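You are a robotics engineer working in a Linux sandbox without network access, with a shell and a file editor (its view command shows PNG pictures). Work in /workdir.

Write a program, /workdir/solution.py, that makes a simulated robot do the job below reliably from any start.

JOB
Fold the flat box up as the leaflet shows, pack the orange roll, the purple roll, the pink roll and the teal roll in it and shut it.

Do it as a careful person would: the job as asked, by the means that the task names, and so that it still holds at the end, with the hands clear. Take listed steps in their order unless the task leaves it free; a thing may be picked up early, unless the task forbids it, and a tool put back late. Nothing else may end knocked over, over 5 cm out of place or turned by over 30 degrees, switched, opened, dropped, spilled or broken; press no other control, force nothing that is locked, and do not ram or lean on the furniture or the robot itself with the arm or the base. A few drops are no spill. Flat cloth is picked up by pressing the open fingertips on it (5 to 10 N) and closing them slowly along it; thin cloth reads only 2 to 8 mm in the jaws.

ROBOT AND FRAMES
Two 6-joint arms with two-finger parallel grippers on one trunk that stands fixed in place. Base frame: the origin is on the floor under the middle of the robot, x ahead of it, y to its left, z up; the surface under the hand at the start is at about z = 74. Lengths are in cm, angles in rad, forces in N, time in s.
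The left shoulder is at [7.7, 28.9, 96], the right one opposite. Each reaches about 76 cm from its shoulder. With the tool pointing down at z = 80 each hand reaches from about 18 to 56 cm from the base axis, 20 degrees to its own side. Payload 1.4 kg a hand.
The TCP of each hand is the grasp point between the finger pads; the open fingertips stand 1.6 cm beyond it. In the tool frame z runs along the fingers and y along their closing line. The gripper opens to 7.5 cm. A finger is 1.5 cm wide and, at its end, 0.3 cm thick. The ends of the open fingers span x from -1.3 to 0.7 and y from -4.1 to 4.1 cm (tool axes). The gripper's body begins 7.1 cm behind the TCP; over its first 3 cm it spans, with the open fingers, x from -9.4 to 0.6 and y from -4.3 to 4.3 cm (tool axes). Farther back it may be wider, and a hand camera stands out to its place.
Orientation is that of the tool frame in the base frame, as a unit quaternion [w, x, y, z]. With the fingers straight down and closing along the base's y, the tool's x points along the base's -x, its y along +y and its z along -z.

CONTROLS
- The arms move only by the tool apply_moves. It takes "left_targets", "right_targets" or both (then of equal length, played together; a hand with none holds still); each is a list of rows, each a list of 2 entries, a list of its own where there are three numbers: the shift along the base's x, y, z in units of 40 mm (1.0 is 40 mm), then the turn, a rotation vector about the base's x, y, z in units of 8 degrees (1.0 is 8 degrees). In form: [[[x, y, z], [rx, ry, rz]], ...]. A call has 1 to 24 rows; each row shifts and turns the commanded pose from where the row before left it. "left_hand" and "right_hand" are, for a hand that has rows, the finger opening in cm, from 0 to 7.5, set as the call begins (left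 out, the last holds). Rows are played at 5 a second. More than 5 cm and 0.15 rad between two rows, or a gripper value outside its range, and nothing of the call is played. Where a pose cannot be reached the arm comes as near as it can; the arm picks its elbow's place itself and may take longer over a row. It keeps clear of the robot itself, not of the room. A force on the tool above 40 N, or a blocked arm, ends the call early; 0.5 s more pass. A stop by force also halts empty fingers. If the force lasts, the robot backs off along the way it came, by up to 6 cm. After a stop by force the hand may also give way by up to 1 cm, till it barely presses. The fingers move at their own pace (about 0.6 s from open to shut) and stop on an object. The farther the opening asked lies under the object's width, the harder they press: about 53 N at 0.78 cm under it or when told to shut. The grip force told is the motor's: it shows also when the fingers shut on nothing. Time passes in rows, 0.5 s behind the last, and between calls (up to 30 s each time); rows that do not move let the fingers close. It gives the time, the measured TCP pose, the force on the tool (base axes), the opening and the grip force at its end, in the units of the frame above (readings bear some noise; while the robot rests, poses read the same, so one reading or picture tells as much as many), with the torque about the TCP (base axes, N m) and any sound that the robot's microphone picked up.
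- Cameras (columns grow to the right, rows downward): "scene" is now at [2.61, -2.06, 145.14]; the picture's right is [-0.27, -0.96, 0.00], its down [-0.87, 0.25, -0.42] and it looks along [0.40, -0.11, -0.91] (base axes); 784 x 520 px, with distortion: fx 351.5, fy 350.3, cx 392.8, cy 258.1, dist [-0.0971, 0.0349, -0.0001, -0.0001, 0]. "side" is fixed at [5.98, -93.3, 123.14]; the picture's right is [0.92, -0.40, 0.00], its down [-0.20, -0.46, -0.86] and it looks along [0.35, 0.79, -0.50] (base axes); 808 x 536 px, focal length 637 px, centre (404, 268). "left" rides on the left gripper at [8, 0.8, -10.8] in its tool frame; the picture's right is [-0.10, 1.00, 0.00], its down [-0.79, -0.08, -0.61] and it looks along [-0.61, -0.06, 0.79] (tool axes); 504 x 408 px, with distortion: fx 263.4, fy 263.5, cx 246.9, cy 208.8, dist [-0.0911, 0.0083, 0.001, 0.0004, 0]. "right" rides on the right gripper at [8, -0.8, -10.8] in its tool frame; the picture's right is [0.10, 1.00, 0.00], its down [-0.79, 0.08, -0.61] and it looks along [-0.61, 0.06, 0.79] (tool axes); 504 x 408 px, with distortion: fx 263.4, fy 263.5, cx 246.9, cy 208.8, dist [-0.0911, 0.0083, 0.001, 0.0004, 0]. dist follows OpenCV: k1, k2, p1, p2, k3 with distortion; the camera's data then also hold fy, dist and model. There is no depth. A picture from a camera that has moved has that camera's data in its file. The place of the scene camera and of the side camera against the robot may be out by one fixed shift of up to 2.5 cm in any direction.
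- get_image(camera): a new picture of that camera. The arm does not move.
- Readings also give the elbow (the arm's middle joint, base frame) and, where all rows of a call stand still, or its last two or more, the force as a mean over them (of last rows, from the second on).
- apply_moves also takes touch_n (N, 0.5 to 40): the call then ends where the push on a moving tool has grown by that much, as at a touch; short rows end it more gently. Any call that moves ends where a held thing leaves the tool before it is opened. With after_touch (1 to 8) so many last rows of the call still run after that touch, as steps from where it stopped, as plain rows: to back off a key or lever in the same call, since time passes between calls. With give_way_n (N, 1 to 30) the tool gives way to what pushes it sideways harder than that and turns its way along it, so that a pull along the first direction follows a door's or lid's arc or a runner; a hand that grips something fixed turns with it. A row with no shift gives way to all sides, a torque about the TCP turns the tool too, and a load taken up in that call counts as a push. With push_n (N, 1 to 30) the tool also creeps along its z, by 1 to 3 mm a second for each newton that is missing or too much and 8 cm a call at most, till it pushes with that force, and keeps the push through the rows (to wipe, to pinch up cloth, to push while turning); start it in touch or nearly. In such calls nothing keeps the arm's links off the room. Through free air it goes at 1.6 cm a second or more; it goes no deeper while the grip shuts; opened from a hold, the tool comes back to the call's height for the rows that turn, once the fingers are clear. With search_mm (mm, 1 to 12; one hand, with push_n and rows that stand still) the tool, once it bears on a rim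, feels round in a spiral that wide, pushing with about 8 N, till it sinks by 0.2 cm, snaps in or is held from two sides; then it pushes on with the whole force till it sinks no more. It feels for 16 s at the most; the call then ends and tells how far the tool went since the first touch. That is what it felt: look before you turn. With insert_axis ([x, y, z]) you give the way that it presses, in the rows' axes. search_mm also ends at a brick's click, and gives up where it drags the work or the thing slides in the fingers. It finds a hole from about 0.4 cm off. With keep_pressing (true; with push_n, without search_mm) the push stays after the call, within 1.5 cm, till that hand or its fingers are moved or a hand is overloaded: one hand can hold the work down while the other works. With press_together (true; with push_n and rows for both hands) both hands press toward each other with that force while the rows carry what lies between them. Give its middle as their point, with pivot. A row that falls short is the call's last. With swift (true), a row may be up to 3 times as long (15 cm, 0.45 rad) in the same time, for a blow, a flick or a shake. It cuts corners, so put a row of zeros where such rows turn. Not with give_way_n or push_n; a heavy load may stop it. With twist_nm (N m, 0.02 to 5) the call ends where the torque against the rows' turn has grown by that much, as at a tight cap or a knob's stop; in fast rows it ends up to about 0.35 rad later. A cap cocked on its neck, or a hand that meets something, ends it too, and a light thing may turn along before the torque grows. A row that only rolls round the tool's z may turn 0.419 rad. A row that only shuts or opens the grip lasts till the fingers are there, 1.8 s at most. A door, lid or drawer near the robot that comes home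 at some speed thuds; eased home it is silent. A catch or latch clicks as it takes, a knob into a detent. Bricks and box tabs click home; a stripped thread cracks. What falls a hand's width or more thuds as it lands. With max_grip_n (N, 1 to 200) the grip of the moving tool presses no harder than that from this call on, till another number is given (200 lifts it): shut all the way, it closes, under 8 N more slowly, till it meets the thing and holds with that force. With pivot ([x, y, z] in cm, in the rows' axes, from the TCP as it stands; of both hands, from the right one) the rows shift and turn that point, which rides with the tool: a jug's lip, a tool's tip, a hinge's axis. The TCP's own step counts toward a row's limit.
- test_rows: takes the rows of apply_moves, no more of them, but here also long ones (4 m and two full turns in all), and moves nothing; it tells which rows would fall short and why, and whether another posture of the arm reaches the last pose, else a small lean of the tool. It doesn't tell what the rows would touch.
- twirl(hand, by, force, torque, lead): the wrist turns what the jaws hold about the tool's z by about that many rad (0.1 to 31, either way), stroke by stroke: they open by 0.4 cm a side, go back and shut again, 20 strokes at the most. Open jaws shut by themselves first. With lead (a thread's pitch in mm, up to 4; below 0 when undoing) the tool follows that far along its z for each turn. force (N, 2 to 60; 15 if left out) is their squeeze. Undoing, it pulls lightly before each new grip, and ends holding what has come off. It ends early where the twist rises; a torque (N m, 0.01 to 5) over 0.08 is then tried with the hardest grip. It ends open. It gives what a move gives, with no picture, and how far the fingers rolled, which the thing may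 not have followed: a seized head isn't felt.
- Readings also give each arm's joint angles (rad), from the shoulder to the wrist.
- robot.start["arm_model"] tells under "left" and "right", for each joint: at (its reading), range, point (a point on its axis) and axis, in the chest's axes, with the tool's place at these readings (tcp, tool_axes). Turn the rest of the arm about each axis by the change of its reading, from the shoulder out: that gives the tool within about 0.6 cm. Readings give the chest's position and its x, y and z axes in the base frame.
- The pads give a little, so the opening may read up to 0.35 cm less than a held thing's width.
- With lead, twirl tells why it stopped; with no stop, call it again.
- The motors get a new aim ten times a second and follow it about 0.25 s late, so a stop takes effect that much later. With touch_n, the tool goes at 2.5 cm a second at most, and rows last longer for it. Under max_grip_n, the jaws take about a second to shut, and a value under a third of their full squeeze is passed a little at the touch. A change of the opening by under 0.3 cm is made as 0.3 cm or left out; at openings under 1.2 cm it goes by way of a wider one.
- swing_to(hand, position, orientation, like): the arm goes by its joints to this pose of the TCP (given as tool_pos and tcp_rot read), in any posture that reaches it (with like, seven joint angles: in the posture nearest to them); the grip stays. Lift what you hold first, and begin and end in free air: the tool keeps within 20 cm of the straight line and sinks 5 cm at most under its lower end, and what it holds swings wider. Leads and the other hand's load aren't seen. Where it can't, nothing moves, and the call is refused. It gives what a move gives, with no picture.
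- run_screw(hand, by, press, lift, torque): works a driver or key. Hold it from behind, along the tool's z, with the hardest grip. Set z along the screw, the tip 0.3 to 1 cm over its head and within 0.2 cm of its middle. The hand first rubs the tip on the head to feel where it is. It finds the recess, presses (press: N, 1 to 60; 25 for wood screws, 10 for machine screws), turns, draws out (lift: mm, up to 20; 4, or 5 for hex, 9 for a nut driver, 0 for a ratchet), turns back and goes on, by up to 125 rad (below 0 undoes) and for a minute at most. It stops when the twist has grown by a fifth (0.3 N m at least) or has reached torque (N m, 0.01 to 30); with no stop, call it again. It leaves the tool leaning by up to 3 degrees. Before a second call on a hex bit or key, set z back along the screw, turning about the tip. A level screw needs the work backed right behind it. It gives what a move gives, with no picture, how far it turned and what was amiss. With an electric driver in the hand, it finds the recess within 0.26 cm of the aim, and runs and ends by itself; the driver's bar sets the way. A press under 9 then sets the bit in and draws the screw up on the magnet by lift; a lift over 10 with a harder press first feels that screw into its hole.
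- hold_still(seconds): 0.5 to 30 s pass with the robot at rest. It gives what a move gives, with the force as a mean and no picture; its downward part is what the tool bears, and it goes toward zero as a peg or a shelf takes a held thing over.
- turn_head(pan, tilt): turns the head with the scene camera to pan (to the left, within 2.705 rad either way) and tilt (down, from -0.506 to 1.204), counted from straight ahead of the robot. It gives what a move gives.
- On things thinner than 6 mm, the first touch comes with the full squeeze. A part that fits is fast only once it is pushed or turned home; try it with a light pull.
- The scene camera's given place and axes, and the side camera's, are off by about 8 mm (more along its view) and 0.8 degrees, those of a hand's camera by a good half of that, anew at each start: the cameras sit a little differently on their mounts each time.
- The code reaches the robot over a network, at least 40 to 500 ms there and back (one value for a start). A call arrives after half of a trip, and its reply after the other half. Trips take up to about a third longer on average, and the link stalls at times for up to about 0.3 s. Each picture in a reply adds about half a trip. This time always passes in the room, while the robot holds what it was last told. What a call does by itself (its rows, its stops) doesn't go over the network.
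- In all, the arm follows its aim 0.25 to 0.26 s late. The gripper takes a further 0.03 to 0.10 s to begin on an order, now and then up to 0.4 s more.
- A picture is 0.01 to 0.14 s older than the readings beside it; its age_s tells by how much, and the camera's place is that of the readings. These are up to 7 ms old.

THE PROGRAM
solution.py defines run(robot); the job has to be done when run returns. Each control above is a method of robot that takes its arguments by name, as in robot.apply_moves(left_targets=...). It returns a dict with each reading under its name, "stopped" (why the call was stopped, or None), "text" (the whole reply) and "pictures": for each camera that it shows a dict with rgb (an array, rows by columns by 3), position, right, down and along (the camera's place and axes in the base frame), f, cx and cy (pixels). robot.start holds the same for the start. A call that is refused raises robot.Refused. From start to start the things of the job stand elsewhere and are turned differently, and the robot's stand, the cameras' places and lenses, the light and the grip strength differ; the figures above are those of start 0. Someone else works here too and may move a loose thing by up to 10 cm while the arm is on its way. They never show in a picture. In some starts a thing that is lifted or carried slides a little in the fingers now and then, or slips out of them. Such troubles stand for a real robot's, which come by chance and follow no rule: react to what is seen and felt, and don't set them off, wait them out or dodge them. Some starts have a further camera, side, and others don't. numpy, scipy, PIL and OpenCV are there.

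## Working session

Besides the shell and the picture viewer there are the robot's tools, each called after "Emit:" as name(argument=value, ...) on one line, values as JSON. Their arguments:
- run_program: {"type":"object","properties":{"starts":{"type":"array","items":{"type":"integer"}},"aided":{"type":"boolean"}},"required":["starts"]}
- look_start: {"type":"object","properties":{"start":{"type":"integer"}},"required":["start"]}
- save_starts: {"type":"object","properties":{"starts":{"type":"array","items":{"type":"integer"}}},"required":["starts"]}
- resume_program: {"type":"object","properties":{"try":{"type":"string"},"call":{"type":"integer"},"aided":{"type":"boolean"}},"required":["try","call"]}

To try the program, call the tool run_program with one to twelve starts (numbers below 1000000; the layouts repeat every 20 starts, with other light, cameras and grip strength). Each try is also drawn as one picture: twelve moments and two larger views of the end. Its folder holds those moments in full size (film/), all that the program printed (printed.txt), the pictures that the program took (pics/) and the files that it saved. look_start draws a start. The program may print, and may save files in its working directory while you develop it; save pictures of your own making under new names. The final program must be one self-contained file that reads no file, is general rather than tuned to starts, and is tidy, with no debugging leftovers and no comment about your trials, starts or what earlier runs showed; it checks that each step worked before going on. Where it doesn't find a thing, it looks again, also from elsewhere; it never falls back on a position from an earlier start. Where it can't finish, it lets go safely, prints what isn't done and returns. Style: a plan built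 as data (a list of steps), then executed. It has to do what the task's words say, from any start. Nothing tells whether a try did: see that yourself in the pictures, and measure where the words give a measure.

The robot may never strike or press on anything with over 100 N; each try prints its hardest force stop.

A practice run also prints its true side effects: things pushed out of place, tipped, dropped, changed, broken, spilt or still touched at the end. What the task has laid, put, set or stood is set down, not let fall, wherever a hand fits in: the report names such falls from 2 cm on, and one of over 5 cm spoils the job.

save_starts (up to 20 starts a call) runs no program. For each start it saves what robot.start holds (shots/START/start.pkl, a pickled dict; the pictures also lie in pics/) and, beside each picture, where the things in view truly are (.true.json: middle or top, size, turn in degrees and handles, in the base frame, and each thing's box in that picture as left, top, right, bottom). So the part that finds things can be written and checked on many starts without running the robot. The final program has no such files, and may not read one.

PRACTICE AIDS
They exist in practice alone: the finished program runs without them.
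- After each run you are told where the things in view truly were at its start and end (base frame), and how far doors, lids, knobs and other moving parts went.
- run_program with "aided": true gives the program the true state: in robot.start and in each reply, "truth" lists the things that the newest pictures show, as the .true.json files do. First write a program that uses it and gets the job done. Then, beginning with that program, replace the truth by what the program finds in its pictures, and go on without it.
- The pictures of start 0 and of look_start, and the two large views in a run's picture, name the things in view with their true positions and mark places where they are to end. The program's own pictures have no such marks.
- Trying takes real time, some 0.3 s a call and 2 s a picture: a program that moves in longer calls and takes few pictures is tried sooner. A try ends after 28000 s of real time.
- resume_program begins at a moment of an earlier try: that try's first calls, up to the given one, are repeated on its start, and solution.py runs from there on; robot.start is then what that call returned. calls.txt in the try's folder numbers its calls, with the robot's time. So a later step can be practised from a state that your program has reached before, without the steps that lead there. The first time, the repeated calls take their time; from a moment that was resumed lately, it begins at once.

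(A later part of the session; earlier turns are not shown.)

```bash
cd /workdir; cat src/c_robot.py src/d_fold.py
```

```text
# ---------------------------------------------------------------- moving the arms

STIFFNESS = vec(8000, 8000, 8000, 1000, 1000, 1000)        # of the motors, N cm / rad
FLEX = vec(2, 2, 3, 10, 10, 10) * 1e-5                     # of what the motors do not read, rad / N cm
STICTION = vec(.005, -.003, .016, .0115, .014, .012)       # how far friction lets a joint trail, rad
STICTION_BY_REACH = vec(0, .00065, 0, 0, 0, 0)             # more of it for each cm that the wrist is out
MOST_GIVE = .42                                            # a joint that trails by much more counts as blocked, rad
SAG = vec(0, .0025, .005, 0, 0, 0)
PLATFORM = vec(-40, -42, 79), vec(16.6, 42, 86)             # corners of the plate that carries the arms
PARKED = {"left": vec(.2, -.3, .4, .9, 0, 0), "right": vec(-1, -.3, .4, .9, 0, 0)}
ERRORS = {"left": slice(3, 9), "right": slice(9, 15), "scene": slice(15, 21)}


class Stopped(Failed):
    """The robot ended a move early."""


def wrench(force, lever=(0, 0, 0)):
    """A force that acts at lever from the TCP."""
    return np.r_[force, np.cross(lever, force)]


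def block_distance(points, low, high):
    return np.linalg.norm(np.maximum(np.maximum(low - points, points - high), 0), axis=-1)


class Arm(Linkage):
    """One arm. Its true joints are the read ones plus an offset that the hand camera measures."""

    def __init__(self, name, start):
        points = np.array(start["arm_model"][name]["point"]) @ np.array(start["chest axes"]) + start["chest position"]
        super().__init__(vec(*points[0, :2], points[1, 2]))
        self.name = name
        self.offset = np.zeros(6)
        self.mounts = []
        self.unsure = False
        self.read(start)
        self.accept()
        (p, R), view = self.reading, View(start["pictures"][name])
        self.camera = R.T @ (view.eye - p), R.T @ view.R

    def read(self, reply):
        w, *xyz = reply[self.name + "_tcp_rot"]
        self.reading = vec(*reply[self.name + "_tool_pos"]), Rotation.from_quat([*xyz, w]).as_matrix()
        self.felt = vec(*reply[self.name + "_force"], *np.multiply(reply[self.name + "_torque"], 100))
        self.opening = reply[self.name + "_opening"]
        self.squeeze = reply[self.name + "_finger_force"]

    def accept(self):
        """Take the measured pose as the commanded one, as the robot does after a stop."""
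        self.told = self.reading
        self.aim = self.joints(*self.reading)
        self.slack, self.trim, self.load = np.zeros((3, 6))

    @property
    def q(self):
        q = self.joints(*self.reading) + self.offset
        torque = self.jacobian(q).T @ self.felt
        friction = 1.15 * self.stiction(q) * STIFFNESS
        return q + FLEX * (torque - np.clip(torque, -friction, friction))

    @property
    def now(self):
        return self.pose(self.q)

    @property
    def goal(self):
        return self.aim + self.offset

    def tip_error(self):
        """How far the fingertips are from where they were sent."""
        (p, R), (goal, axes) = self.now, self.pose(self.goal)
        return p - goal + TIP * (R - axes)[:, 2]

    def stiction(self, q):
        return STICTION + STICTION_BY_REACH * max(np.linalg.norm((self.frames(q)[0][4] - self.base)[:2]), 8)

    def margin(self, q):
        """How far joints are from their limits; negative where they cannot be reached."""
        q = q - self.offset
        return np.nan_to_num(np.minimum(q - LOWEST, HIGHEST - q).min(-1), nan=-1)

    def raised(self, q, by):
        """Joints that have the hand higher up, its fingers swung outward where the reach asks for it."""
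        p, R = self.pose(q)
        options = [self.joints(p + UP * by, turn(np.cross(p - self.base, UP) / 45, lean) @ R) for lean in (0, 6, 15, 30, 50)]
        return next((o for o in options if self.margin(o) > .02), q)

    def give(self, q, load):
        """How far the joints yield to a load that the hand exerts."""
        places, axes, p, _ = self.frames(q)
        return (np.cross(axes, p[..., None, :] - places) @ load[:3] + axes @ load[3:]) * (1 / STIFFNESS + FLEX)

    def command(self, q, load):
        """The pose to command so that the arm, for all its friction, gets to joints q and exerts load there."""
        aim = q - self.offset
        self.slack = np.clip(self.slack + 400 * (aim - self.aim), -1, 1)
        self.aim, self.load = aim, load
        give = self.give(q, load)
        ahead = aim + self.slack * self.stiction(q) - SAG + self.trim + give / max(1, np.abs(give).max() / MOST_GIVE)
        self.told = self.pose(np.clip(ahead, LOWEST + .004, HIGHEST - .004))
        return self.told


class Robot:
    """The two arms, and what is known of the things round them."""

    def __init__(self, api):
        self.api = api
        self.arms = {name: Arm(name, api.start) for name in HANDS}
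        self.box = None
        self.leaflet = None
        self.bracing = None
        self.low_things = []
        self.scene_error = np.zeros(6)
        self.doubt = np.diag(np.r_[np.zeros(15), 1.5, 1.5, 1.5, .012, .012, .012] ** 2)
        for name, arm in self.arms.items():
            J = arm.jacobian(arm.q)[:3]
            self.doubt[ERRORS[name], ERRORS[name]] = np.linalg.inv(np.diag(np.radians([1.5, 3, 3, 4, 2.5, 2.5]) ** -2) + J.T @ J)

    def take(self, reply):
        for arm in self.arms.values():
            arm.read(reply)
        return reply

    def play(self, paths, grips=None, loads=None, squeeze=None, wait=0, again=2):
        """Play joint paths, one row a point. A hand's load grows to the given one over the first rows."""
        count = max(map(len, paths.values())) + wait
        poses = {}
        for name, path in paths.items():
            arm = self.arms[name]
            if arm.margin(np.array(path)).min() < -.03:
                raise Failed(f"the {name} arm cannot reach there")
        for name, path in paths.items():
            arm = self.arms[name]
            before, after = arm.load, (loads or {}).get(name, np.zeros(6))
            shares = np.minimum(1, np.arange(1, count + 1) / min(4, count))[:, None]
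            ramp = after if np.ndim(after) == 2 else before + (after - before) * shares
            poses[name] = [arm.told] + [arm.command(path[min(i, len(path) - 1)], ramp[min(i, len(ramp) - 1)])
                                        for i in range(count)]
        rows = {name: [] for name in paths}
        for i in range(count):
            steps = {name: (p[i + 1][0] - p[i][0], rotation_vector(p[i + 1][1] @ p[i][1].T)) for name, p in poses.items()}
            parts = 1 + int(max(max(np.linalg.norm(a) / 4.5, np.linalg.norm(b) / .14) for a, b in steps.values()))
            for name, (a, b) in steps.items():
                rows[name] += [[list(a / 4 / parts), list(np.degrees(b) / 8 / parts)]] * parts
        options = {name + "_hand": float(np.clip(width, 0, 7.5)) for name, width in (grips or {}).items()}
        if squeeze:
            options["max_grip_n"] = squeeze
        beyond = max(np.linalg.norm(arm.told[0] - arm.pose(arm.aim)[0]) for arm in map(self.arms.get, paths))
        size = 24 if beyond < 7.5 else 2
        for i in range(0, max(map(len, rows.values())), size):
            reply = self.take(self.api.apply_moves(**{n + "_targets": r[i:i + size] for n, r in rows.items()}, **options))
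            options = {}
            trouble = reply["stopped"] or next((f"{k}: {v}" for k, v in reply.items() if "out of reach" in k), None)
            if trouble:
                break
        else:
            return reply
        jolt = "force on the tool" in trouble and all(np.linalg.norm(self.arms[name].felt[:3]) < 12 for name in paths)
        self.recover(trouble, bool(reply["stopped"]), paths)
        if not again or not (jolt or "left the tool" in trouble):
            raise Stopped(trouble)
        rest = {name: path[np.abs(np.array(path) - self.arms[name].q).sum(1).argmin():] for name, path in paths.items()}
        return self.play(rest, grips, loads, squeeze, wait, again - 1)

    def recover(self, trouble, both, paths):
        """Take up the commands again after a stop, and with them the press of a hand that held the box."""
        holder = self.bracing if both and self.bracing and self.bracing.name not in paths else None
        hold = holder and (holder.goal, holder.load)
        for name, arm in self.arms.items():
            if both or name in paths or name in trouble:
                arm.accept()
                arm.unsure |= "reach" in trouble
        for share in (.5, 1) if holder else ():
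            self.play({holder.name: [hold[0]]}, loads={holder.name: share * hold[1]}, wait=2)

    def move(self, arm, *poses, step=1.5, swing=5, grip=None, load=None, **options):
        """Move one hand through poses on straight lines, by step cm or swing degrees a row at most."""
        path, last = [], arm.pose(arm.goal)
        for pose in poses or [last]:
            angle = np.degrees(np.linalg.norm(rotation_vector(pose[1] @ last[1].T)))
            count = max(1, int(np.ceil(max(np.linalg.norm(pose[0] - last[0]) / step, angle / swing))))
            path += [arm.joints(*between(last, pose, (i + 1) / count)) for i in range(count)]
            last = pose
        return self.play({arm.name: path}, None if grip is None else {arm.name: grip},
                         None if load is None else {arm.name: load}, **options)

    def settle(self, arm, within=.12, tries=4, most=.03):
        """Trim the command until the hand is where it was sent."""
        for _ in range(tries):
            error = arm.goal - arm.q
            effects = arm.jacobian(arm.q, arm.now[0] + TIP * arm.now[1][:, 2]) * error * vec(1, 1, 1, 8, 8, 8)[:, None]
            if np.linalg.norm(effects.sum(1)) < within:
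                return
            wrong = np.linalg.norm(effects, axis=0) > within / 2
            arm.trim = np.clip(arm.trim + error * (wrong & (arm.slack * np.sign(error) > .9)), -most, most)
            arm.slack = np.where(wrong, np.sign(error), arm.slack)
            self.move(arm, load=arm.load, wait=1)

    def land(self, arm, pose, gap=.6):
        """Lower the hand in short steps until it touches; how much higher than pose it does."""
        self.move(arm, lifted(pose, gap), step=.5, wait=1)
        for height in np.arange(gap, -2.5, -.3):
            p, R = arm.now
            above = (p - pose[0] + TIP * (R - pose[1])[:, 2])[2]
            if arm.felt[2] > 5.5 or above > height + .85:
                return above
            self.move(arm, lifted(pose, height - .3), wait=1)
        raise Failed("the fingers found nothing to stand on")

    def rise(self, arm, by=5):
        self.play({arm.name: [arm.raised(arm.goal, height) for height in np.linspace(0, by, int(by) + 1)[1:]]})

    def other(self, arm):
        return self.arms["left" if arm.name == "right" else "right"]

    def clearance(self, arm, q, opening, box=None, touching=(), other=True, press=0, graze=1):
        """How far the arm stays from everything at joints q. The fingers may be on the panels named in touching."""
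        q = np.nan_to_num(q)
        centres, radii = arm.balls(q, opening)
        soft = centres[..., 2:] - TABLE
        if box or self.box:
            soft = np.concatenate([soft, (box or self.box).distances(centres)], -1)
        if touching:
            soft[..., :2 * len(FINGER_BALLS), :] += np.where(np.isin(["base"] + NAMES, ["base", *touching]), np.inf, graze)
        soft = soft.min(-1)
        as_told = arm.balls(q - arm.offset + arm.give(q, wrench(-1.2 * press * UP)), opening)[0]
        gaps = [soft, block_distance(centres, *PLATFORM) - .5, block_distance(as_told, *PLATFORM) - .5]
        own = np.linalg.norm(centres[..., None, :] - centres[..., None, UPPER_BALLS, :], axis=-1).min(-1) - 6.5
        own[..., UPPER_BALLS.start:UPPER_BALLS.stop + 7] = np.inf
        gaps.append(own)
        if self.leaflet is not None:
            gaps.append((centres - self.leaflet[0]) @ self.leaflet[1])
        for middle, radius, top in self.low_things:
            out = np.maximum(np.linalg.norm(centres[..., :2] - middle[:2], axis=-1) - radius, 0)
            gaps.append(np.hypot(out, np.maximum(centres[..., 2] - top, 0)))
        if other is not False:
            partner = self.other(arm)
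            places, sizes = partner.balls(partner.goal[None] if other is True else other, partner.opening if other is True else WIDE)
            places, sizes = places.reshape(-1, 3), np.tile(sizes, len(places))
            squares = (centres ** 2).sum(-1)[..., None] + (places ** 2).sum(-1) - 2 * centres @ places.T
            gaps.append((np.sqrt(np.maximum(squares, 0)) - sizes).min(-1) - 2.7)
        return (np.min(gaps, 0) - radii).min(-1)

    def travel(self, arm, pose, grip=None):
        """Go to a pose through free air, round whatever is in the way."""
        start, end = arm.goal, arm.joints(*pose)
        if arm.margin(end) < 0:
            raise Failed(f"the {arm.name} arm cannot reach there")
        width = max(arm.opening, grip or 0)

        def line(*stops):
            return np.concatenate([np.linspace(a, b, 2 + int(np.abs((b - a) * vec(55, 45, 40, 30, 28, 22)).max() / 2.5))[1:]
                                   for a, b in zip(stops, stops[1:])])

        raised = arm.raised
        ends = self.clearance(arm, np.array([start, end]), width)
        routes = [()] + [(raised(start, a), raised(end, b)) for a, b in ((4, 4), (9, 9), (3, 14), (14, 3), (18, 18))]
        random = np.random.default_rng(0)
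        for _ in range(150):
            via = np.clip(raised((start + end) / 2, 8) + random.normal(0, .4, 6), LOWEST + .1, HIGHEST - .1)
            routes.append((raised(start, random.uniform(0, 14)), via, raised(end, random.uniform(0, 14))))
        best = -np.inf, None
        for route in routes:
            path = line(start, *route, end)
            steps = np.arange(1, len(path) + 1)
            wanted = np.minimum(2.5, np.minimum(ends[0] - .2 + .2 * steps, ends[1] - .4 + .2 * steps[::-1]))
            spare = (self.clearance(arm, path, width) - wanted).min()
            best = max(best, (spare, path), key=lambda pair: pair[0])
            if spare >= 0:
                break
        if best[0] < -1.5:
            raise Failed(f"no free way for the {arm.name} hand")
        arm.trim = np.zeros(6)
        self.play({arm.name: best[1]}, None if grip is None else {arm.name: grip}, wait=2)
        if arm.unsure:
            *xyz, w = Rotation.from_matrix(arm.told[1]).as_quat()
            self.take(self.api.swing_to(hand=arm.name, position=list(arm.told[0]), orientation=[w, *xyz]))
            arm.unsure = False

    def park(self, arm):
        self.travel(arm, arm.pose(PARKED[arm.name]), WIDE)

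    def make_way(self, arm, poses):
        """Park the other hand if it is near any of these poses."""
        partner = self.other(arm)
        q = arm.joints(np.array([p for p, _ in poses]), np.array([R for _, R in poses]))
        centres = [each.balls(joints, WIDE)[0].reshape(-1, 3) for each, joints in ((arm, q), (partner, partner.goal))]
        if np.nanmin(np.linalg.norm(centres[0][:, None] - centres[1], axis=-1)) < 18:
            self.park(partner)

    # ------------------------------------------------------------ looking

    def view(self, camera):
        """A new picture. A hand camera's pose is corrected by all that is known of its arm."""
        view = View(self.api.get_image(camera=camera)["pictures"][camera])
        if camera in self.arms:
            arm = self.arms[camera]
            place, axes = arm.camera
            arm.reading = placed(view.eye, view.R @ axes.T, place)
            if len(arm.mounts) < 5 and (arm.opening > 5 or not arm.mounts):
                arm.mounts.append(mount_shift(view, arm.reading, arm.opening))
            p, R = arm.now
            view.eye, view.R = p + R @ (place + np.median(arm.mounts, 0)), R @ axes
        else:
            view.shift(self.scene_error)
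        balls = [[part[:-4 if name == camera else None] for part in arm.balls(arm.q, arm.opening)]
                 for name, arm in self.arms.items()]
        view.balls = np.vstack([b[0] for b in balls]), np.concatenate([b[1] for b in balls]) + .1
        return view

    def look(self, camera, ranges=None, slid=.6):
        """Measure the box with a camera, and with it that camera's own errors.

        ranges gives for each crease in doubt the span that its angle may lie in;
        slid is how far the box may have moved.
        """
        view, box, ranges = self.view(camera), self.box, ranges or {}
        link = np.zeros((6, 21))
        link[:, :3] = -np.array([[*X, 0, 0, 0], [*Y, 0, 0, 0], np.radians([*np.cross(UP, view.eye - box.origin), *UP])]).T
        arm = self.arms.get(camera)
        link[:, ERRORS[camera]] = arm.jacobian(arm.q, view.eye) if arm else np.eye(6)
        loose = {name: 3.0 for name in NAMES[1:] if box.angles[name] and name not in ranges}
        tries = []
        for far in (slid, 2.5 + slid):
            doubt = self.doubt + np.diag(np.r_[far, far, 3 * far, np.zeros(18)] ** 2)
            prior = link @ doubt @ link.T + np.diag(vec(.15, .15, .15, .007, .007, .007) ** 2)
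            fit = best_fit(view, box, prior, loose if arm else {}, ranges)
            tries.append((fit.score - 8 * len(tries), fit, doubt, prior))
            if fit.agree > .8 * fit.count:
                break
        _, fit, doubt, prior = max(tries, key=lambda each: each[0])
        self.seen = fit
        if not fit.good:
            raise Failed("the box is not seen where it should be")
        gain = doubt @ link.T @ np.linalg.inv(prior)
        change = gain @ fit.change
        self.doubt = doubt - gain @ (prior - fit.spread) @ gain.T
        for name, each in self.arms.items():
            each.offset = each.offset + change[ERRORS[name]]
        self.scene_error = self.scene_error + change[ERRORS["scene"]]
        self.box = Box(box.place + change[:3], fit.box.angles)
        return fit


# ---------------------------------------------------------------- placing a hand

def tool(line, roll=0, lean=0, flip=1):
    """Fingers down and closing along the level way line. roll lifts the finger on that side,
    lean swings the fingers to the left of line, and flip = -1 puts the camera on the other side."""
    y = line * flip
    return turn(np.cross(line, UP), roll) @ turn(line, lean) @ np.c_[np.cross(UP, y), y, -UP]


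def placed(point, R, tip=(0, 0, TIP)):
    """The pose that brings a point of the tool to a point in the room."""
    return point - R @ np.asarray(tip, float), R


def lifted(pose, by):
    return pose[0] + UP * by, pose[1]


def merit(robot, arm, poses, opening=WIDE, **options):
    """How well the arm takes all these poses: negative if one is out of reach or not clear."""
    q = arm.joints(np.array([p for p, _ in poses]), np.array([R for _, R in poses]))
    margin = arm.margin(q).min()
    if margin < 0 or np.abs(np.diff(q[:, 5])).max(initial=0) > 2.5:
        return margin - 9
    return min(margin * 10 - .4, robot.clearance(arm, q, opening, **{'touching': NAMES, **options}).min())


def choose(options, rate, what):
    """The option with the highest rating, which has to be positive."""
    options = list(options)
    ratings = [rate(option) for option in options]
    if max(ratings) <= 0:
        raise Failed(f"no way to {what}")
    return options[int(np.argmax(ratings))]
```

```bash
cd /workdir; cat src/e_roll.py src/f_twist.py
```

```text
# ---------------------------------------------------------------- folding a panel off the table

STICKS, SLIDES = 36, 62  # slants between a panel and a pad: below one its edge sticks, above the other it slides
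PRESS, INWARD = 22, 2    # how the thumb bears on the card, N
CREASE_YIELD = 1.25      # N cm for each cm of crease
CREASE_LENGTH = {name: 3.5 if "ear" in name else 15 if "wing" in name else 14.4 if name == "flap" else 16 for name in NAMES}
WIDTH = {"far side": 3.92, "near side": 3.92, "front wall": 3.89, "wall top": .68, "inner wall": 3.71,
         "back wall": 3.92, "lid": 16.27, "flap": 3.1, "far wing": 3.1, "near wing": 3.1}


def springs_back_to(angle):
    return np.maximum(.6 * (angle - 13), 0)


def crease_torque(name, angle, rest):
    return CREASE_YIELD * CREASE_LENGTH[name] * np.clip((angle - rest) / (15 + rest / 1.5), -1, 1)


def heading(degrees):
    return vec(cos(degrees), sin(degrees))


def cross(a, b):
    return a[0] * b[1] - a[1] * b[0]


class Section:
    """A hand in a cut across a chain of panels. Points are (out, up) from the first crease, which lies on the table."""

    def __init__(self, robot, arm, chain, along, lean, flip):
        self.robot, self.arm, self.chain = robot, arm, chain
        self.along, self.lean, self.flip = along, lean, flip
        self.widths = np.array([WIDTH[name] for name in chain])
        self.aim()

    def aim(self):
        middle, self.axis = self.robot.box.crease(self.chain[0])
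        self.axis = unit(self.axis * [1, 1, 0])
        self.middle, self.out = middle + self.axis * self.along, np.cross(UP, self.axis)
        self.rests = np.array([self.robot.box.angles[name] for name in self.chain])

    def point(self, out, up):
        return self.middle + self.out * out + UP * up

    def pose(self, point, roll, side=0, back=0):
        """The hand with its fingertips' line through point, which lies side cm outward of the jaws' middle."""
        R = tool(self.out, roll, self.lean, self.flip)
        corner = .55 * np.sign(self.lean * self.flip)
        return placed(self.point(*(point + back * heading(roll + 90))), R, (corner, self.flip * side, TIP))

    def thumbed(self, roll, opening, thumb, back=0):
        return self.pose(thumb, roll, -opening / 2, back)

    def load(self, pose, point, force, twist=0):
        """A force (out, up) at a point, and a torque that folds."""
        return wrench(self.out * force[0] + UP * force[1], self.point(*point) - pose[0]) + np.r_[0, 0, 0, self.axis * twist]

    def bent(self, total):
        """The creases' angles where they share alike in raising the last panel to this angle."""
        return self.rests + (total - self.rests.sum()) / len(self.chain)

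    def corners(self, angles):
        slopes = np.cumsum(angles)
        return np.cumsum(np.c_[np.r_[0, self.widths * cos(slopes)], np.r_[0, self.widths * sin(slopes)]], 0)

    def edge(self, angles):
        """The outer rim of the last panel's edge."""
        return self.corners(angles)[-1] + HALF * heading(sum(angles) - 90)

    def grip(self, total, inset, depth, steepest=90):
        """The roll, the opening and the thumb's place that hold the panel at an angle; None if there are none.

        The thumb stands inset from the crease. The edge sticks depth up the other pad until the panel slants
        enough to let it slide.
        """
        roll, way, deep = 0, heading(total), .38 * self.widths.sum()

        def roll_for(depth):
            roll = np.degrees(np.arctan2(*edge[::-1]) - np.arcsin(min(1, depth / np.linalg.norm(edge))))
            return roll if total - roll < 90 else np.degrees(np.arctan2(*(edge - depth * way)[::-1]))

        for _ in range(2):
            thumb = vec(-inset, HALF + .28 * sin(np.clip(roll, 0, steepest)))
            edge = self.edge(self.bent(total)) - thumb
            roll = roll_for(np.interp(total - roll_for(depth), (SLIDES, SLIDES + 25), (depth, deep)))
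        locked, roll = roll > steepest > total - SLIDES, min(roll, steepest)
        opening = edge @ heading(roll) if total - roll < 90 else cross(edge, way) / sin(total - roll)
        return None if locked or opening < 1.3 or edge @ heading(roll) < .45 else (roll, opening, thumb)

    def pinch(self, angles, roll, depth, back=0):
        """With the edge depth up the outer pad and the inner fingertip on the panel: the pose and the opening."""
        slant = min(sum(angles) - roll, 90)
        opening = (depth * cos(slant) + 2 * HALF) / sin(slant)
        return self.pose(self.edge(angles), roll, opening / 2, back - depth), opening

    def bending(self, pose, angles, press):
        """The load that bends the creases while it keeps the first one on the table."""
        return self.load(pose, (0, 0), (0, -press), crease_torque(self.chain[0], angles[0], self.rests[0]))

    def room(self, poses, opening, press=5, also=()):
        """For each pose how well the arm takes it; negative if it does not."""
        q = self.arm.joints(np.array([p for p, _ in poses]), np.array([R for _, R in poses]))
        touching = [PANELS[self.chain[0]][0]] + family(self.chain[0]) + list(also)
        return np.minimum(self.arm.margin(q) * 10 - .5, self.robot.clearance(self.arm, q, opening, None, touching, False, press) - .3)


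def sections(robot, chain, alongs=(0, -1.5, 1.5, -3, 3), leans=(0, -10, 10, -20, 20)):
    return [Section(robot, arm, chain, along, lean, flip)
            for arm in robot.arms.values() for along in alongs for lean in leans for flip in (1, -1)]


def first_grip(cut):
    """How far behind the crease the thumb can stand, and how far up the other pad the edge then lies."""
    width, rest = cut.widths.sum(), cut.rests.sum()
    depth = np.clip(cut.edge(cut.rests)[1], 0, (.38 if rest < 50 else .6) * width)
    return next(d for d in np.arange(width + 1.5 - .6 * (rest < 50), 0, -.05) if cut.grip(rest, d, depth)[1] < 6.6), depth


def best_section(robot, chain):
    """The hand and its place that fold a chain best, and a rating that is negative if none does."""
    cuts = sections(robot, chain)
    inset, depth = first_grip(cuts[0])
    first, opening, thumb = cuts[0].grip(cuts[0].rests.sum(), inset, depth)
    rolls = np.r_[first, np.arange(38, first, -5.)[::-1]]

    def rate(cut):
        poses = [cut.thumbed(first, opening, thumb, 7)] + [cut.thumbed(roll, opening, thumb) for roll in rolls]
        rooms = np.minimum.accumulate(cut.room(poses, WIDE, PRESS))[1:]
        cut.steepest, room = rolls[rooms > 0].max(initial=0), rooms[rolls >= 20][0]
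        leaning = abs(cut.lean) / (45 if depth > .6 else 4)
        return room if room < 0 else max(.01, min(room, 1.5) + cut.steepest / 12 - leaning - abs(cut.along) / 20)

    return max(((rate(cut), cut) for cut in cuts), key=lambda pair: pair[0])


def plant_thumb(robot, chain):
    """Press one finger on the card behind a crease, with the other just outside the panel's edge."""
    rating, cut = best_section(robot, chain)
    if rating < 0:
        raise Failed(f"no way to fold the {chain[-1]}")
    arm, (inset, depth) = cut.arm, first_grip(cut)
    roll, opening, thumb = cut.grip(cut.rests.sum(), inset, depth)
    roll -= 1.5
    note("thumb", chain, arm.name, cut.along, cut.lean, cut.flip, cut.steepest, f"rest {cut.rests.sum():.0f} inset {inset:.1f} depth {depth:.1f}")
    robot.make_way(arm, [cut.thumbed(roll, opening, thumb, 7), cut.thumbed(cut.steepest, opening, thumb)])
    robot.travel(arm, cut.thumbed(roll, opening, thumb, 7), WIDE)
    robot.look(arm.name)
    cut.aim()
    robot.move(arm, cut.thumbed(roll, opening + .2, thumb, 1.2), step=1, wait=1)
    robot.settle(arm, .25)
    cut.middle += UP * robot.land(arm, cut.thumbed(roll, opening + .2, thumb))
    down = cut.thumbed(roll, opening, thumb)
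    robot.move(arm, down, load=cut.load(down, thumb, (0, -2)), grip=opening - .2, squeeze=20, wait=3)
    for share in (.5, 1):
        robot.move(arm, load=cut.load(down, thumb, (0, -PRESS * share)), wait=3)
    return cut, inset, depth


def lift_thumb(robot, cut, inset, roll, reached):
    thumb = vec(-inset, 2 * HALF)
    back = cut.thumbed(np.clip(roll, 12, 25), WIDE, thumb)
    robot.move(cut.arm, back, swing=7, load=cut.load(back, thumb, (0, -.6 * PRESS)), grip=WIDE, wait=2)
    robot.move(cut.arm, load=cut.load(back, thumb, (0, -1)), wait=3)
    robot.rise(cut.arm)
    robot.box = robot.box.folded(dict(zip(cut.chain, np.maximum(cut.rests, springs_back_to(cut.bent(reached))))))


def fold(robot, chain):
    """Start a flat panel's fold: with the thumb planted, the other finger carries its edge up by friction."""
    cut, inset, depth = plant_thumb(robot, chain)
    arm, reached, waits = cut.arm, cut.rests.sum(), 0
    roll, opening, thumb = cut.grip(reached, inset, depth)
    robot.move(arm, load=cut.load(arm.pose(arm.goal), thumb, (-INWARD, -PRESS)), grip=0, squeeze=10, wait=3)
    trace(f"total {reached:.0f} roll {roll:.0f} opening {opening:.2f} wider {arm.opening + .25 - opening:.2f} inset {inset:.2f}")
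    inset += np.clip(arm.opening + .25 - opening, -.8, .3)
    while waits < 3 and inset > .2:
        total = next((t for t in reached + vec(10, 7, 4) if t < 70 and cut.grip(t, inset, depth, cut.steepest)), None)
        if total is None:
            break
        roll, opening, thumb = cut.grip(total, inset, depth, cut.steepest)
        goal = cut.thumbed(roll, opening, thumb)
        try:
            robot.move(arm, goal, swing=4.5, load=cut.load(goal, thumb, (-INWARD, -PRESS), 25))
        except Stopped:
            break
        wider = arm.opening + .25 - opening
        trace(f"total {total:.0f} roll {roll:.0f} opening {opening:.2f} wider {wider:.2f} inset {inset:.2f}")
        if wider < -.7:
            break
        if wider < 0:
            inset += wider / cos(roll)
            cut.middle += cut.out * wider / cos(roll)
        reached, waits = (reached, waits + 1) if wider > .4 else (total, 0)
    lift_thumb(robot, cut, inset, roll, reached)


def flatten(robot, chain, most):
    """Push a steep panel over to the angle most: with the thumb planted, the other fingertip pushes its face."""
    cut, inset, depth = plant_thumb(robot, chain)
    arm, reached, roll = cut.arm, cut.rests.sum(), 0
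    for total in np.linspace(reached, most, 8)[1:]:
        grip = cut.grip(total, inset, depth, cut.steepest)
        if not grip:
            break
        roll, opening, thumb = grip
        goal = cut.thumbed(roll, opening, thumb)
        try:
            robot.move(arm, goal, swing=4.5, grip=opening - .25, squeeze=20, load=cut.load(goal, thumb, (-INWARD, -PRESS), 10), wait=1)
        except Stopped:
            break
        trace(f"total {total:.0f} roll {roll:.0f} opening {opening:.2f} wider {arm.opening + .25 - opening:.2f} inset {inset:.2f}")
        reached = total
    lift_thumb(robot, cut, inset, roll, reached)


def take_edge(robot, cut, roll, depth, closed, press):
    """Straddle a raised edge and shut the jaws on it, while the panel rises to the angles closed."""
    arm = cut.arm
    robot.travel(arm, cut.pinch(cut.rests, roll, depth, depth + 5)[0], 6)
    robot.look(arm.name)
    cut.aim()
    pose, opening = cut.pinch(cut.rests, roll, depth)
    robot.move(arm, cut.pinch(cut.rests, roll, depth, depth + 1)[0], step=1, grip=opening + 1.2, wait=1)
    robot.settle(arm, .25)
    if cut.edge(cut.rests)[1] - depth * cos(roll) < .4:
        cut.middle += UP * robot.land(arm, pose)
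    else:
        robot.move(arm, pose, step=.4, wait=2)
    for share in (1 / 3, 2 / 3, 1):
        cut.middle += UP * .1
        angles = cut.rests + (closed - cut.rests) * share
        pose, opening = cut.pinch(angles, roll, depth)
        robot.move(arm, pose, load=cut.bending(pose, angles, press), grip=opening * (opening > 1.2), squeeze=200, step=.6, wait=2)


def steer(robot, cut, start, end, depth, press, wait=0):
    """Bend a pinched panel's chain from one set of angles to another."""
    count = max(1, int(np.ceil(max(np.abs(np.cumsum(end - start)).max() / 20, np.linalg.norm(cut.edge(end) - cut.edge(start)) / 5))))
    for i in range(count):
        stages = [start + (end - start) * (i + share) / count for share in (.25, .5, .75, 1)]
        poses = [cut.pinch(angles, sum(angles) - 90, depth)[0] for angles in stages]
        robot.move(cut.arm, *poses, swing=9, step=3, load=cut.bending(poses[-1], stages[-1], press), wait=wait * (i == count - 1))
        cut.rests = np.maximum(cut.rests, springs_back_to(stages[-1]))


def curl(robot, chain, most=165):
    """Pinch a raised panel and turn it over, so that it springs back to a steep angle."""
    press, rolls = 5 * len(chain), np.arange(-25, most - 89, 5.)

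    def depth_at(cut, roll):
        return min(2.2, (cut.edge(cut.rests)[1] + HALF) / cos(roll), (cut.widths[-1] - .6) * sin(cut.rests.sum() - roll))

    def rate(cut):
        turning = cut.room([cut.pinch(cut.bent(90 + roll), roll, 2)[0] for roll in rolls], 1)
        entering = cut.room([cut.pinch(cut.rests, roll, depth_at(cut, roll), back)[0] for roll in rolls[:6] for back in (0, 6)], 6)
        starts = np.flatnonzero(np.minimum(turning[:6], entering.reshape(-1, 2).min(1)) > 0)
        if not len(starts):
            return -1
        first = starts[np.abs(rolls[starts] - np.clip(cut.rests.sum() - 40, -25, 0)).argmin()]
        cut.rolls = rolls[first], rolls[first + np.argmax(np.r_[turning[first:], -1] < 0) - 1]
        return cut.rolls[1] - .4 * max(cut.rolls[0] - cut.rests.sum() + 40, 0) - abs(cut.lean) / 6 - abs(cut.along) / 3

    cut = choose(sections(robot, chain, leans=range(-30, 31, 10)), rate, f"turn the {chain[-1]} over")
    arm, (first, last) = cut.arm, cut.rolls
    depth = depth_at(cut, first)
    note("curl", chain, arm.name, cut.along, cut.lean, cut.flip, cut.rolls, round(depth, 1))
    closed, over = cut.bent(90 + first), cut.bent(90 + last)
    robot.make_way(arm, [cut.pinch(cut.bent(90 + roll), roll, depth, back)[0] for roll in (first, last / 2, last) for back in (0, 7)])
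    take_edge(robot, cut, first, depth, closed, press)
    steer(robot, cut, closed, over, depth, press, wait=2)
    eased = cut.bent(max(cut.rests.sum(), 90 + first))
    steer(robot, cut, over, eased, depth, 1, wait=1)
    robot.move(arm, grip=3, wait=3)
    robot.move(arm, cut.pinch(eased, sum(eased) - 90, depth, depth + 4)[0], step=1.2, grip=4)
    robot.box = robot.box.folded(dict(zip(chain, cut.rests)))
    return cut


# ---------------------------------------------------------------- folding a raised panel, with the other hand holding the box

def joints_of(arm, poses):
    return arm.joints(np.array([p for p, _ in poses]), np.array([R for _, R in poses]))


def pinched(box, name, point, way, flip, back=0):
    """The hand with its fingertips round a point of a panel, pointing along way (both as on the flat blank)."""
    R = box.turns[NAMES.index(name)] @ np.c_[np.cross(UP * flip, way), UP * flip, way]
    return placed(box.on(name, point), R, (0, 0, TIP + back))


def brace_pose(robot, arm, spots, partner, press=5, later=()):
    """A pose that presses the shut fingers on one of these spots, clear of the partner's joints; None if there is none."""
    if robot.bracing is arm and robot.clearance(arm, arm.goal, 0, touching=NAMES, other=partner) > 0:
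        return arm.pose(arm.goal)
    slants = [(roll, lean) for roll in (0, 15, -15, 30, -30, 45, -45) for lean in (0, 20, -20, -40)]
    options = [(placed(robot.box.at((*spot, 2 * HALF)[:3]), tool(turn(UP, heading) @ X, *slant)), np.hypot(*slant))
               for spot in spots for heading in range(0, 360, 30) for slant in slants]
    q = np.array([joints_of(arm, [lifted(pose, by) for pose, _ in options]) for by in (0, 5)])
    ratings = np.minimum(arm.margin(q).min(0) * 10 - .6, 2)
    flat = [name for name, R in zip(NAMES, robot.box.turns) if R[2, 2] > cos(15)]
    flat += [name for name, gap in zip(NAMES, robot.box.distances(options[0][0][0] + TIP * options[0][0][1][:, 2])) if gap < 1.5]
    for i in np.flatnonzero(ratings > 0):
        ratings[i] = min(ratings[i], robot.clearance(arm, q[:, i], 0, None, flat, partner, press, -.5).min(),
                         *(robot.clearance(arm, q[0, i], 0, box, flat, False, 0, .3) for box in later))
    ratings += (ratings > 0) * (1 - np.array([slant for _, slant in options]) / 50)
    return options[ratings.argmax()][0] if ratings.max() > 0 else None


def brace(robot, arm, pose, press=5, slant=0):
    """Hold the box down with one hand."""
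    if pose is None:
        raise Failed("no way to hold the box")
    if robot.bracing is arm and np.allclose(pose[0], arm.pose(arm.goal)[0]):
        return
    let_go(robot)
    note("brace", arm.name, ((pose[0] + TIP * pose[1][:, 2] - robot.box.origin) @ robot.box.R).round(1), (pose[1][:, 2] @ robot.box.R).round(1))
    robot.make_way(arm, [pose, lifted(pose, 6)])
    robot.travel(arm, lifted(pose, 5), 0)
    pose = lifted(pose, robot.land(arm, pose))
    for force in np.r_[np.arange(7, press - 2, 7), press + vec(0, 3, 6, 9)]:
        robot.move(arm, pose, load=wrench((slant - UP) * force, TIP * pose[1][:, 2]), wait=2)
        if arm.felt[2] > .75 * press and force >= press:
            break
    robot.bracing = arm


def let_go(robot):
    arm, robot.bracing = robot.bracing, None
    if arm:
        robot.move(arm, wait=4)
        robot.rise(arm)


def ear_grips(name):
    """Ways to pinch an ear near its end (point, way, flip), each with the angle at which the inner finger meets the side."""
    side, end = np.sign(PANELS[name][1])
    out, depth = 4.05 if end > 0 else 3.65, 1.75
    for slant in (0, -12, 12, -25, -35):
        way = vec(-side * cos(slant), end * sin(slant), 0)
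        for flip in (1, -1):
            edge_slant = slant + 45 * (np.cross(UP * flip, way)[1] * end > 0)
            room = out - .55 - depth * np.tan(np.radians(edge_slant))
            yield (vec(side * (12.07 - depth), end * (8.3 + out), 0), way, flip), min(180 - np.degrees(np.arctan2(.9, room)), 165)


def fold_ear(robot, name):
    """Pinch an ear from above and turn it until it nearly lies on its side wall; it springs back to about a right angle."""
    rest, wall = robot.box.angles[name], PANELS[name][0]

    def turned(grip, angle):
        return pinched(robot.box.folded({wall: 90, name: angle}), name, *grip)

    def astride(grip, angle, back):
        return placed(robot.box.on(name, grip[0]), turned(grip, angle)[1], (0, 0, TIP + back))

    def span(arm, grip, most):
        angles = np.arange(most, rest - 1, -7.)[::-1]
        q = joints_of(arm, [turned(grip, angle) for angle in angles] + [astride(grip, angle, 6) for angle in angles[:5]])
        room = np.minimum(arm.margin(q) * 10 - .6, robot.clearance(arm, q, 3, None, [name, wall], False) - .5)
        for first in np.flatnonzero(np.minimum(room[:5], room[len(angles):]) > 0)[:1]:
            angles = angles[first:first + np.argmax(np.r_[room[first:len(angles)], -1] < 0)]
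            if springs_back_to(angles[-1]) > max(rest + 2, 70):
                yield angles[-1] - first - 4 * abs(grip[1][1]) - 3 * (robot.bracing is arm), arm, grip, angles

    side = np.sign(PANELS[name][1][0])
    spots = [(-6 * side, 15.5), (0, 15.5), (-6 * side, 11), (-5 * side, -5), (-5 * side, -18)]
    options = [option for arm in robot.arms.values() for grip, most in ear_grips(name) for option in span(arm, grip, most)]
    for _, arm, grip, angles in sorted(options, key=lambda option: -option[0])[:8]:
        poses = [astride(grip, angles[0], 6), astride(grip, 90, 5)] + [turned(grip, angle) for angle in angles[::-4]]
        hold = brace_pose(robot, robot.other(arm), spots, joints_of(arm, poses))
        if hold is not None:
            break
    else:
        raise Failed(f"no way to turn the {name}")
    note("ear", name, arm.name, *grip, angles[[0, -1]])
    brace(robot, robot.other(arm), hold)
    robot.travel(arm, astride(grip, angles[0], 6), 5.5)
    robot.look(arm.name)
    robot.move(arm, astride(grip, angles[0], 3), step=1, wait=1)
    robot.settle(arm, .25)
    robot.move(arm, astride(grip, angles[0], 0), step=.7, wait=1)
    robot.move(arm, turned(grip, angles[0]), step=.5, grip=0, squeeze=200, wait=4)
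    if arm.opening < .08 and not globals().get("MOCK"):
        raise Failed(f"the fingers missed the {name}")
    axis, done = robot.box.folded({wall: 90}).crease(name)[1], 1
    while done < len(angles) and arm.felt[3:] @ -axis < 25:
        stop = max(min(done + 7, len(angles) - 3), done + 1)
        robot.move(arm, *(turned(grip, angle) for angle in angles[done:stop]), swing=8, load=np.r_[0, 0, 0, 4 * axis], wait=1)
        done = stop
    rest = max(rest, springs_back_to(angles[done - 1]))
    robot.box = robot.box.folded({name: rest})
    robot.move(arm, *(turned(grip, angle) for angle in np.linspace(angles[done - 1], rest, 11)), astride(grip, rest, 0), swing=8, wait=1)
    robot.move(arm, grip=3, wait=3)
    robot.move(arm, astride(grip, rest, 3.5), step=1.2)
```

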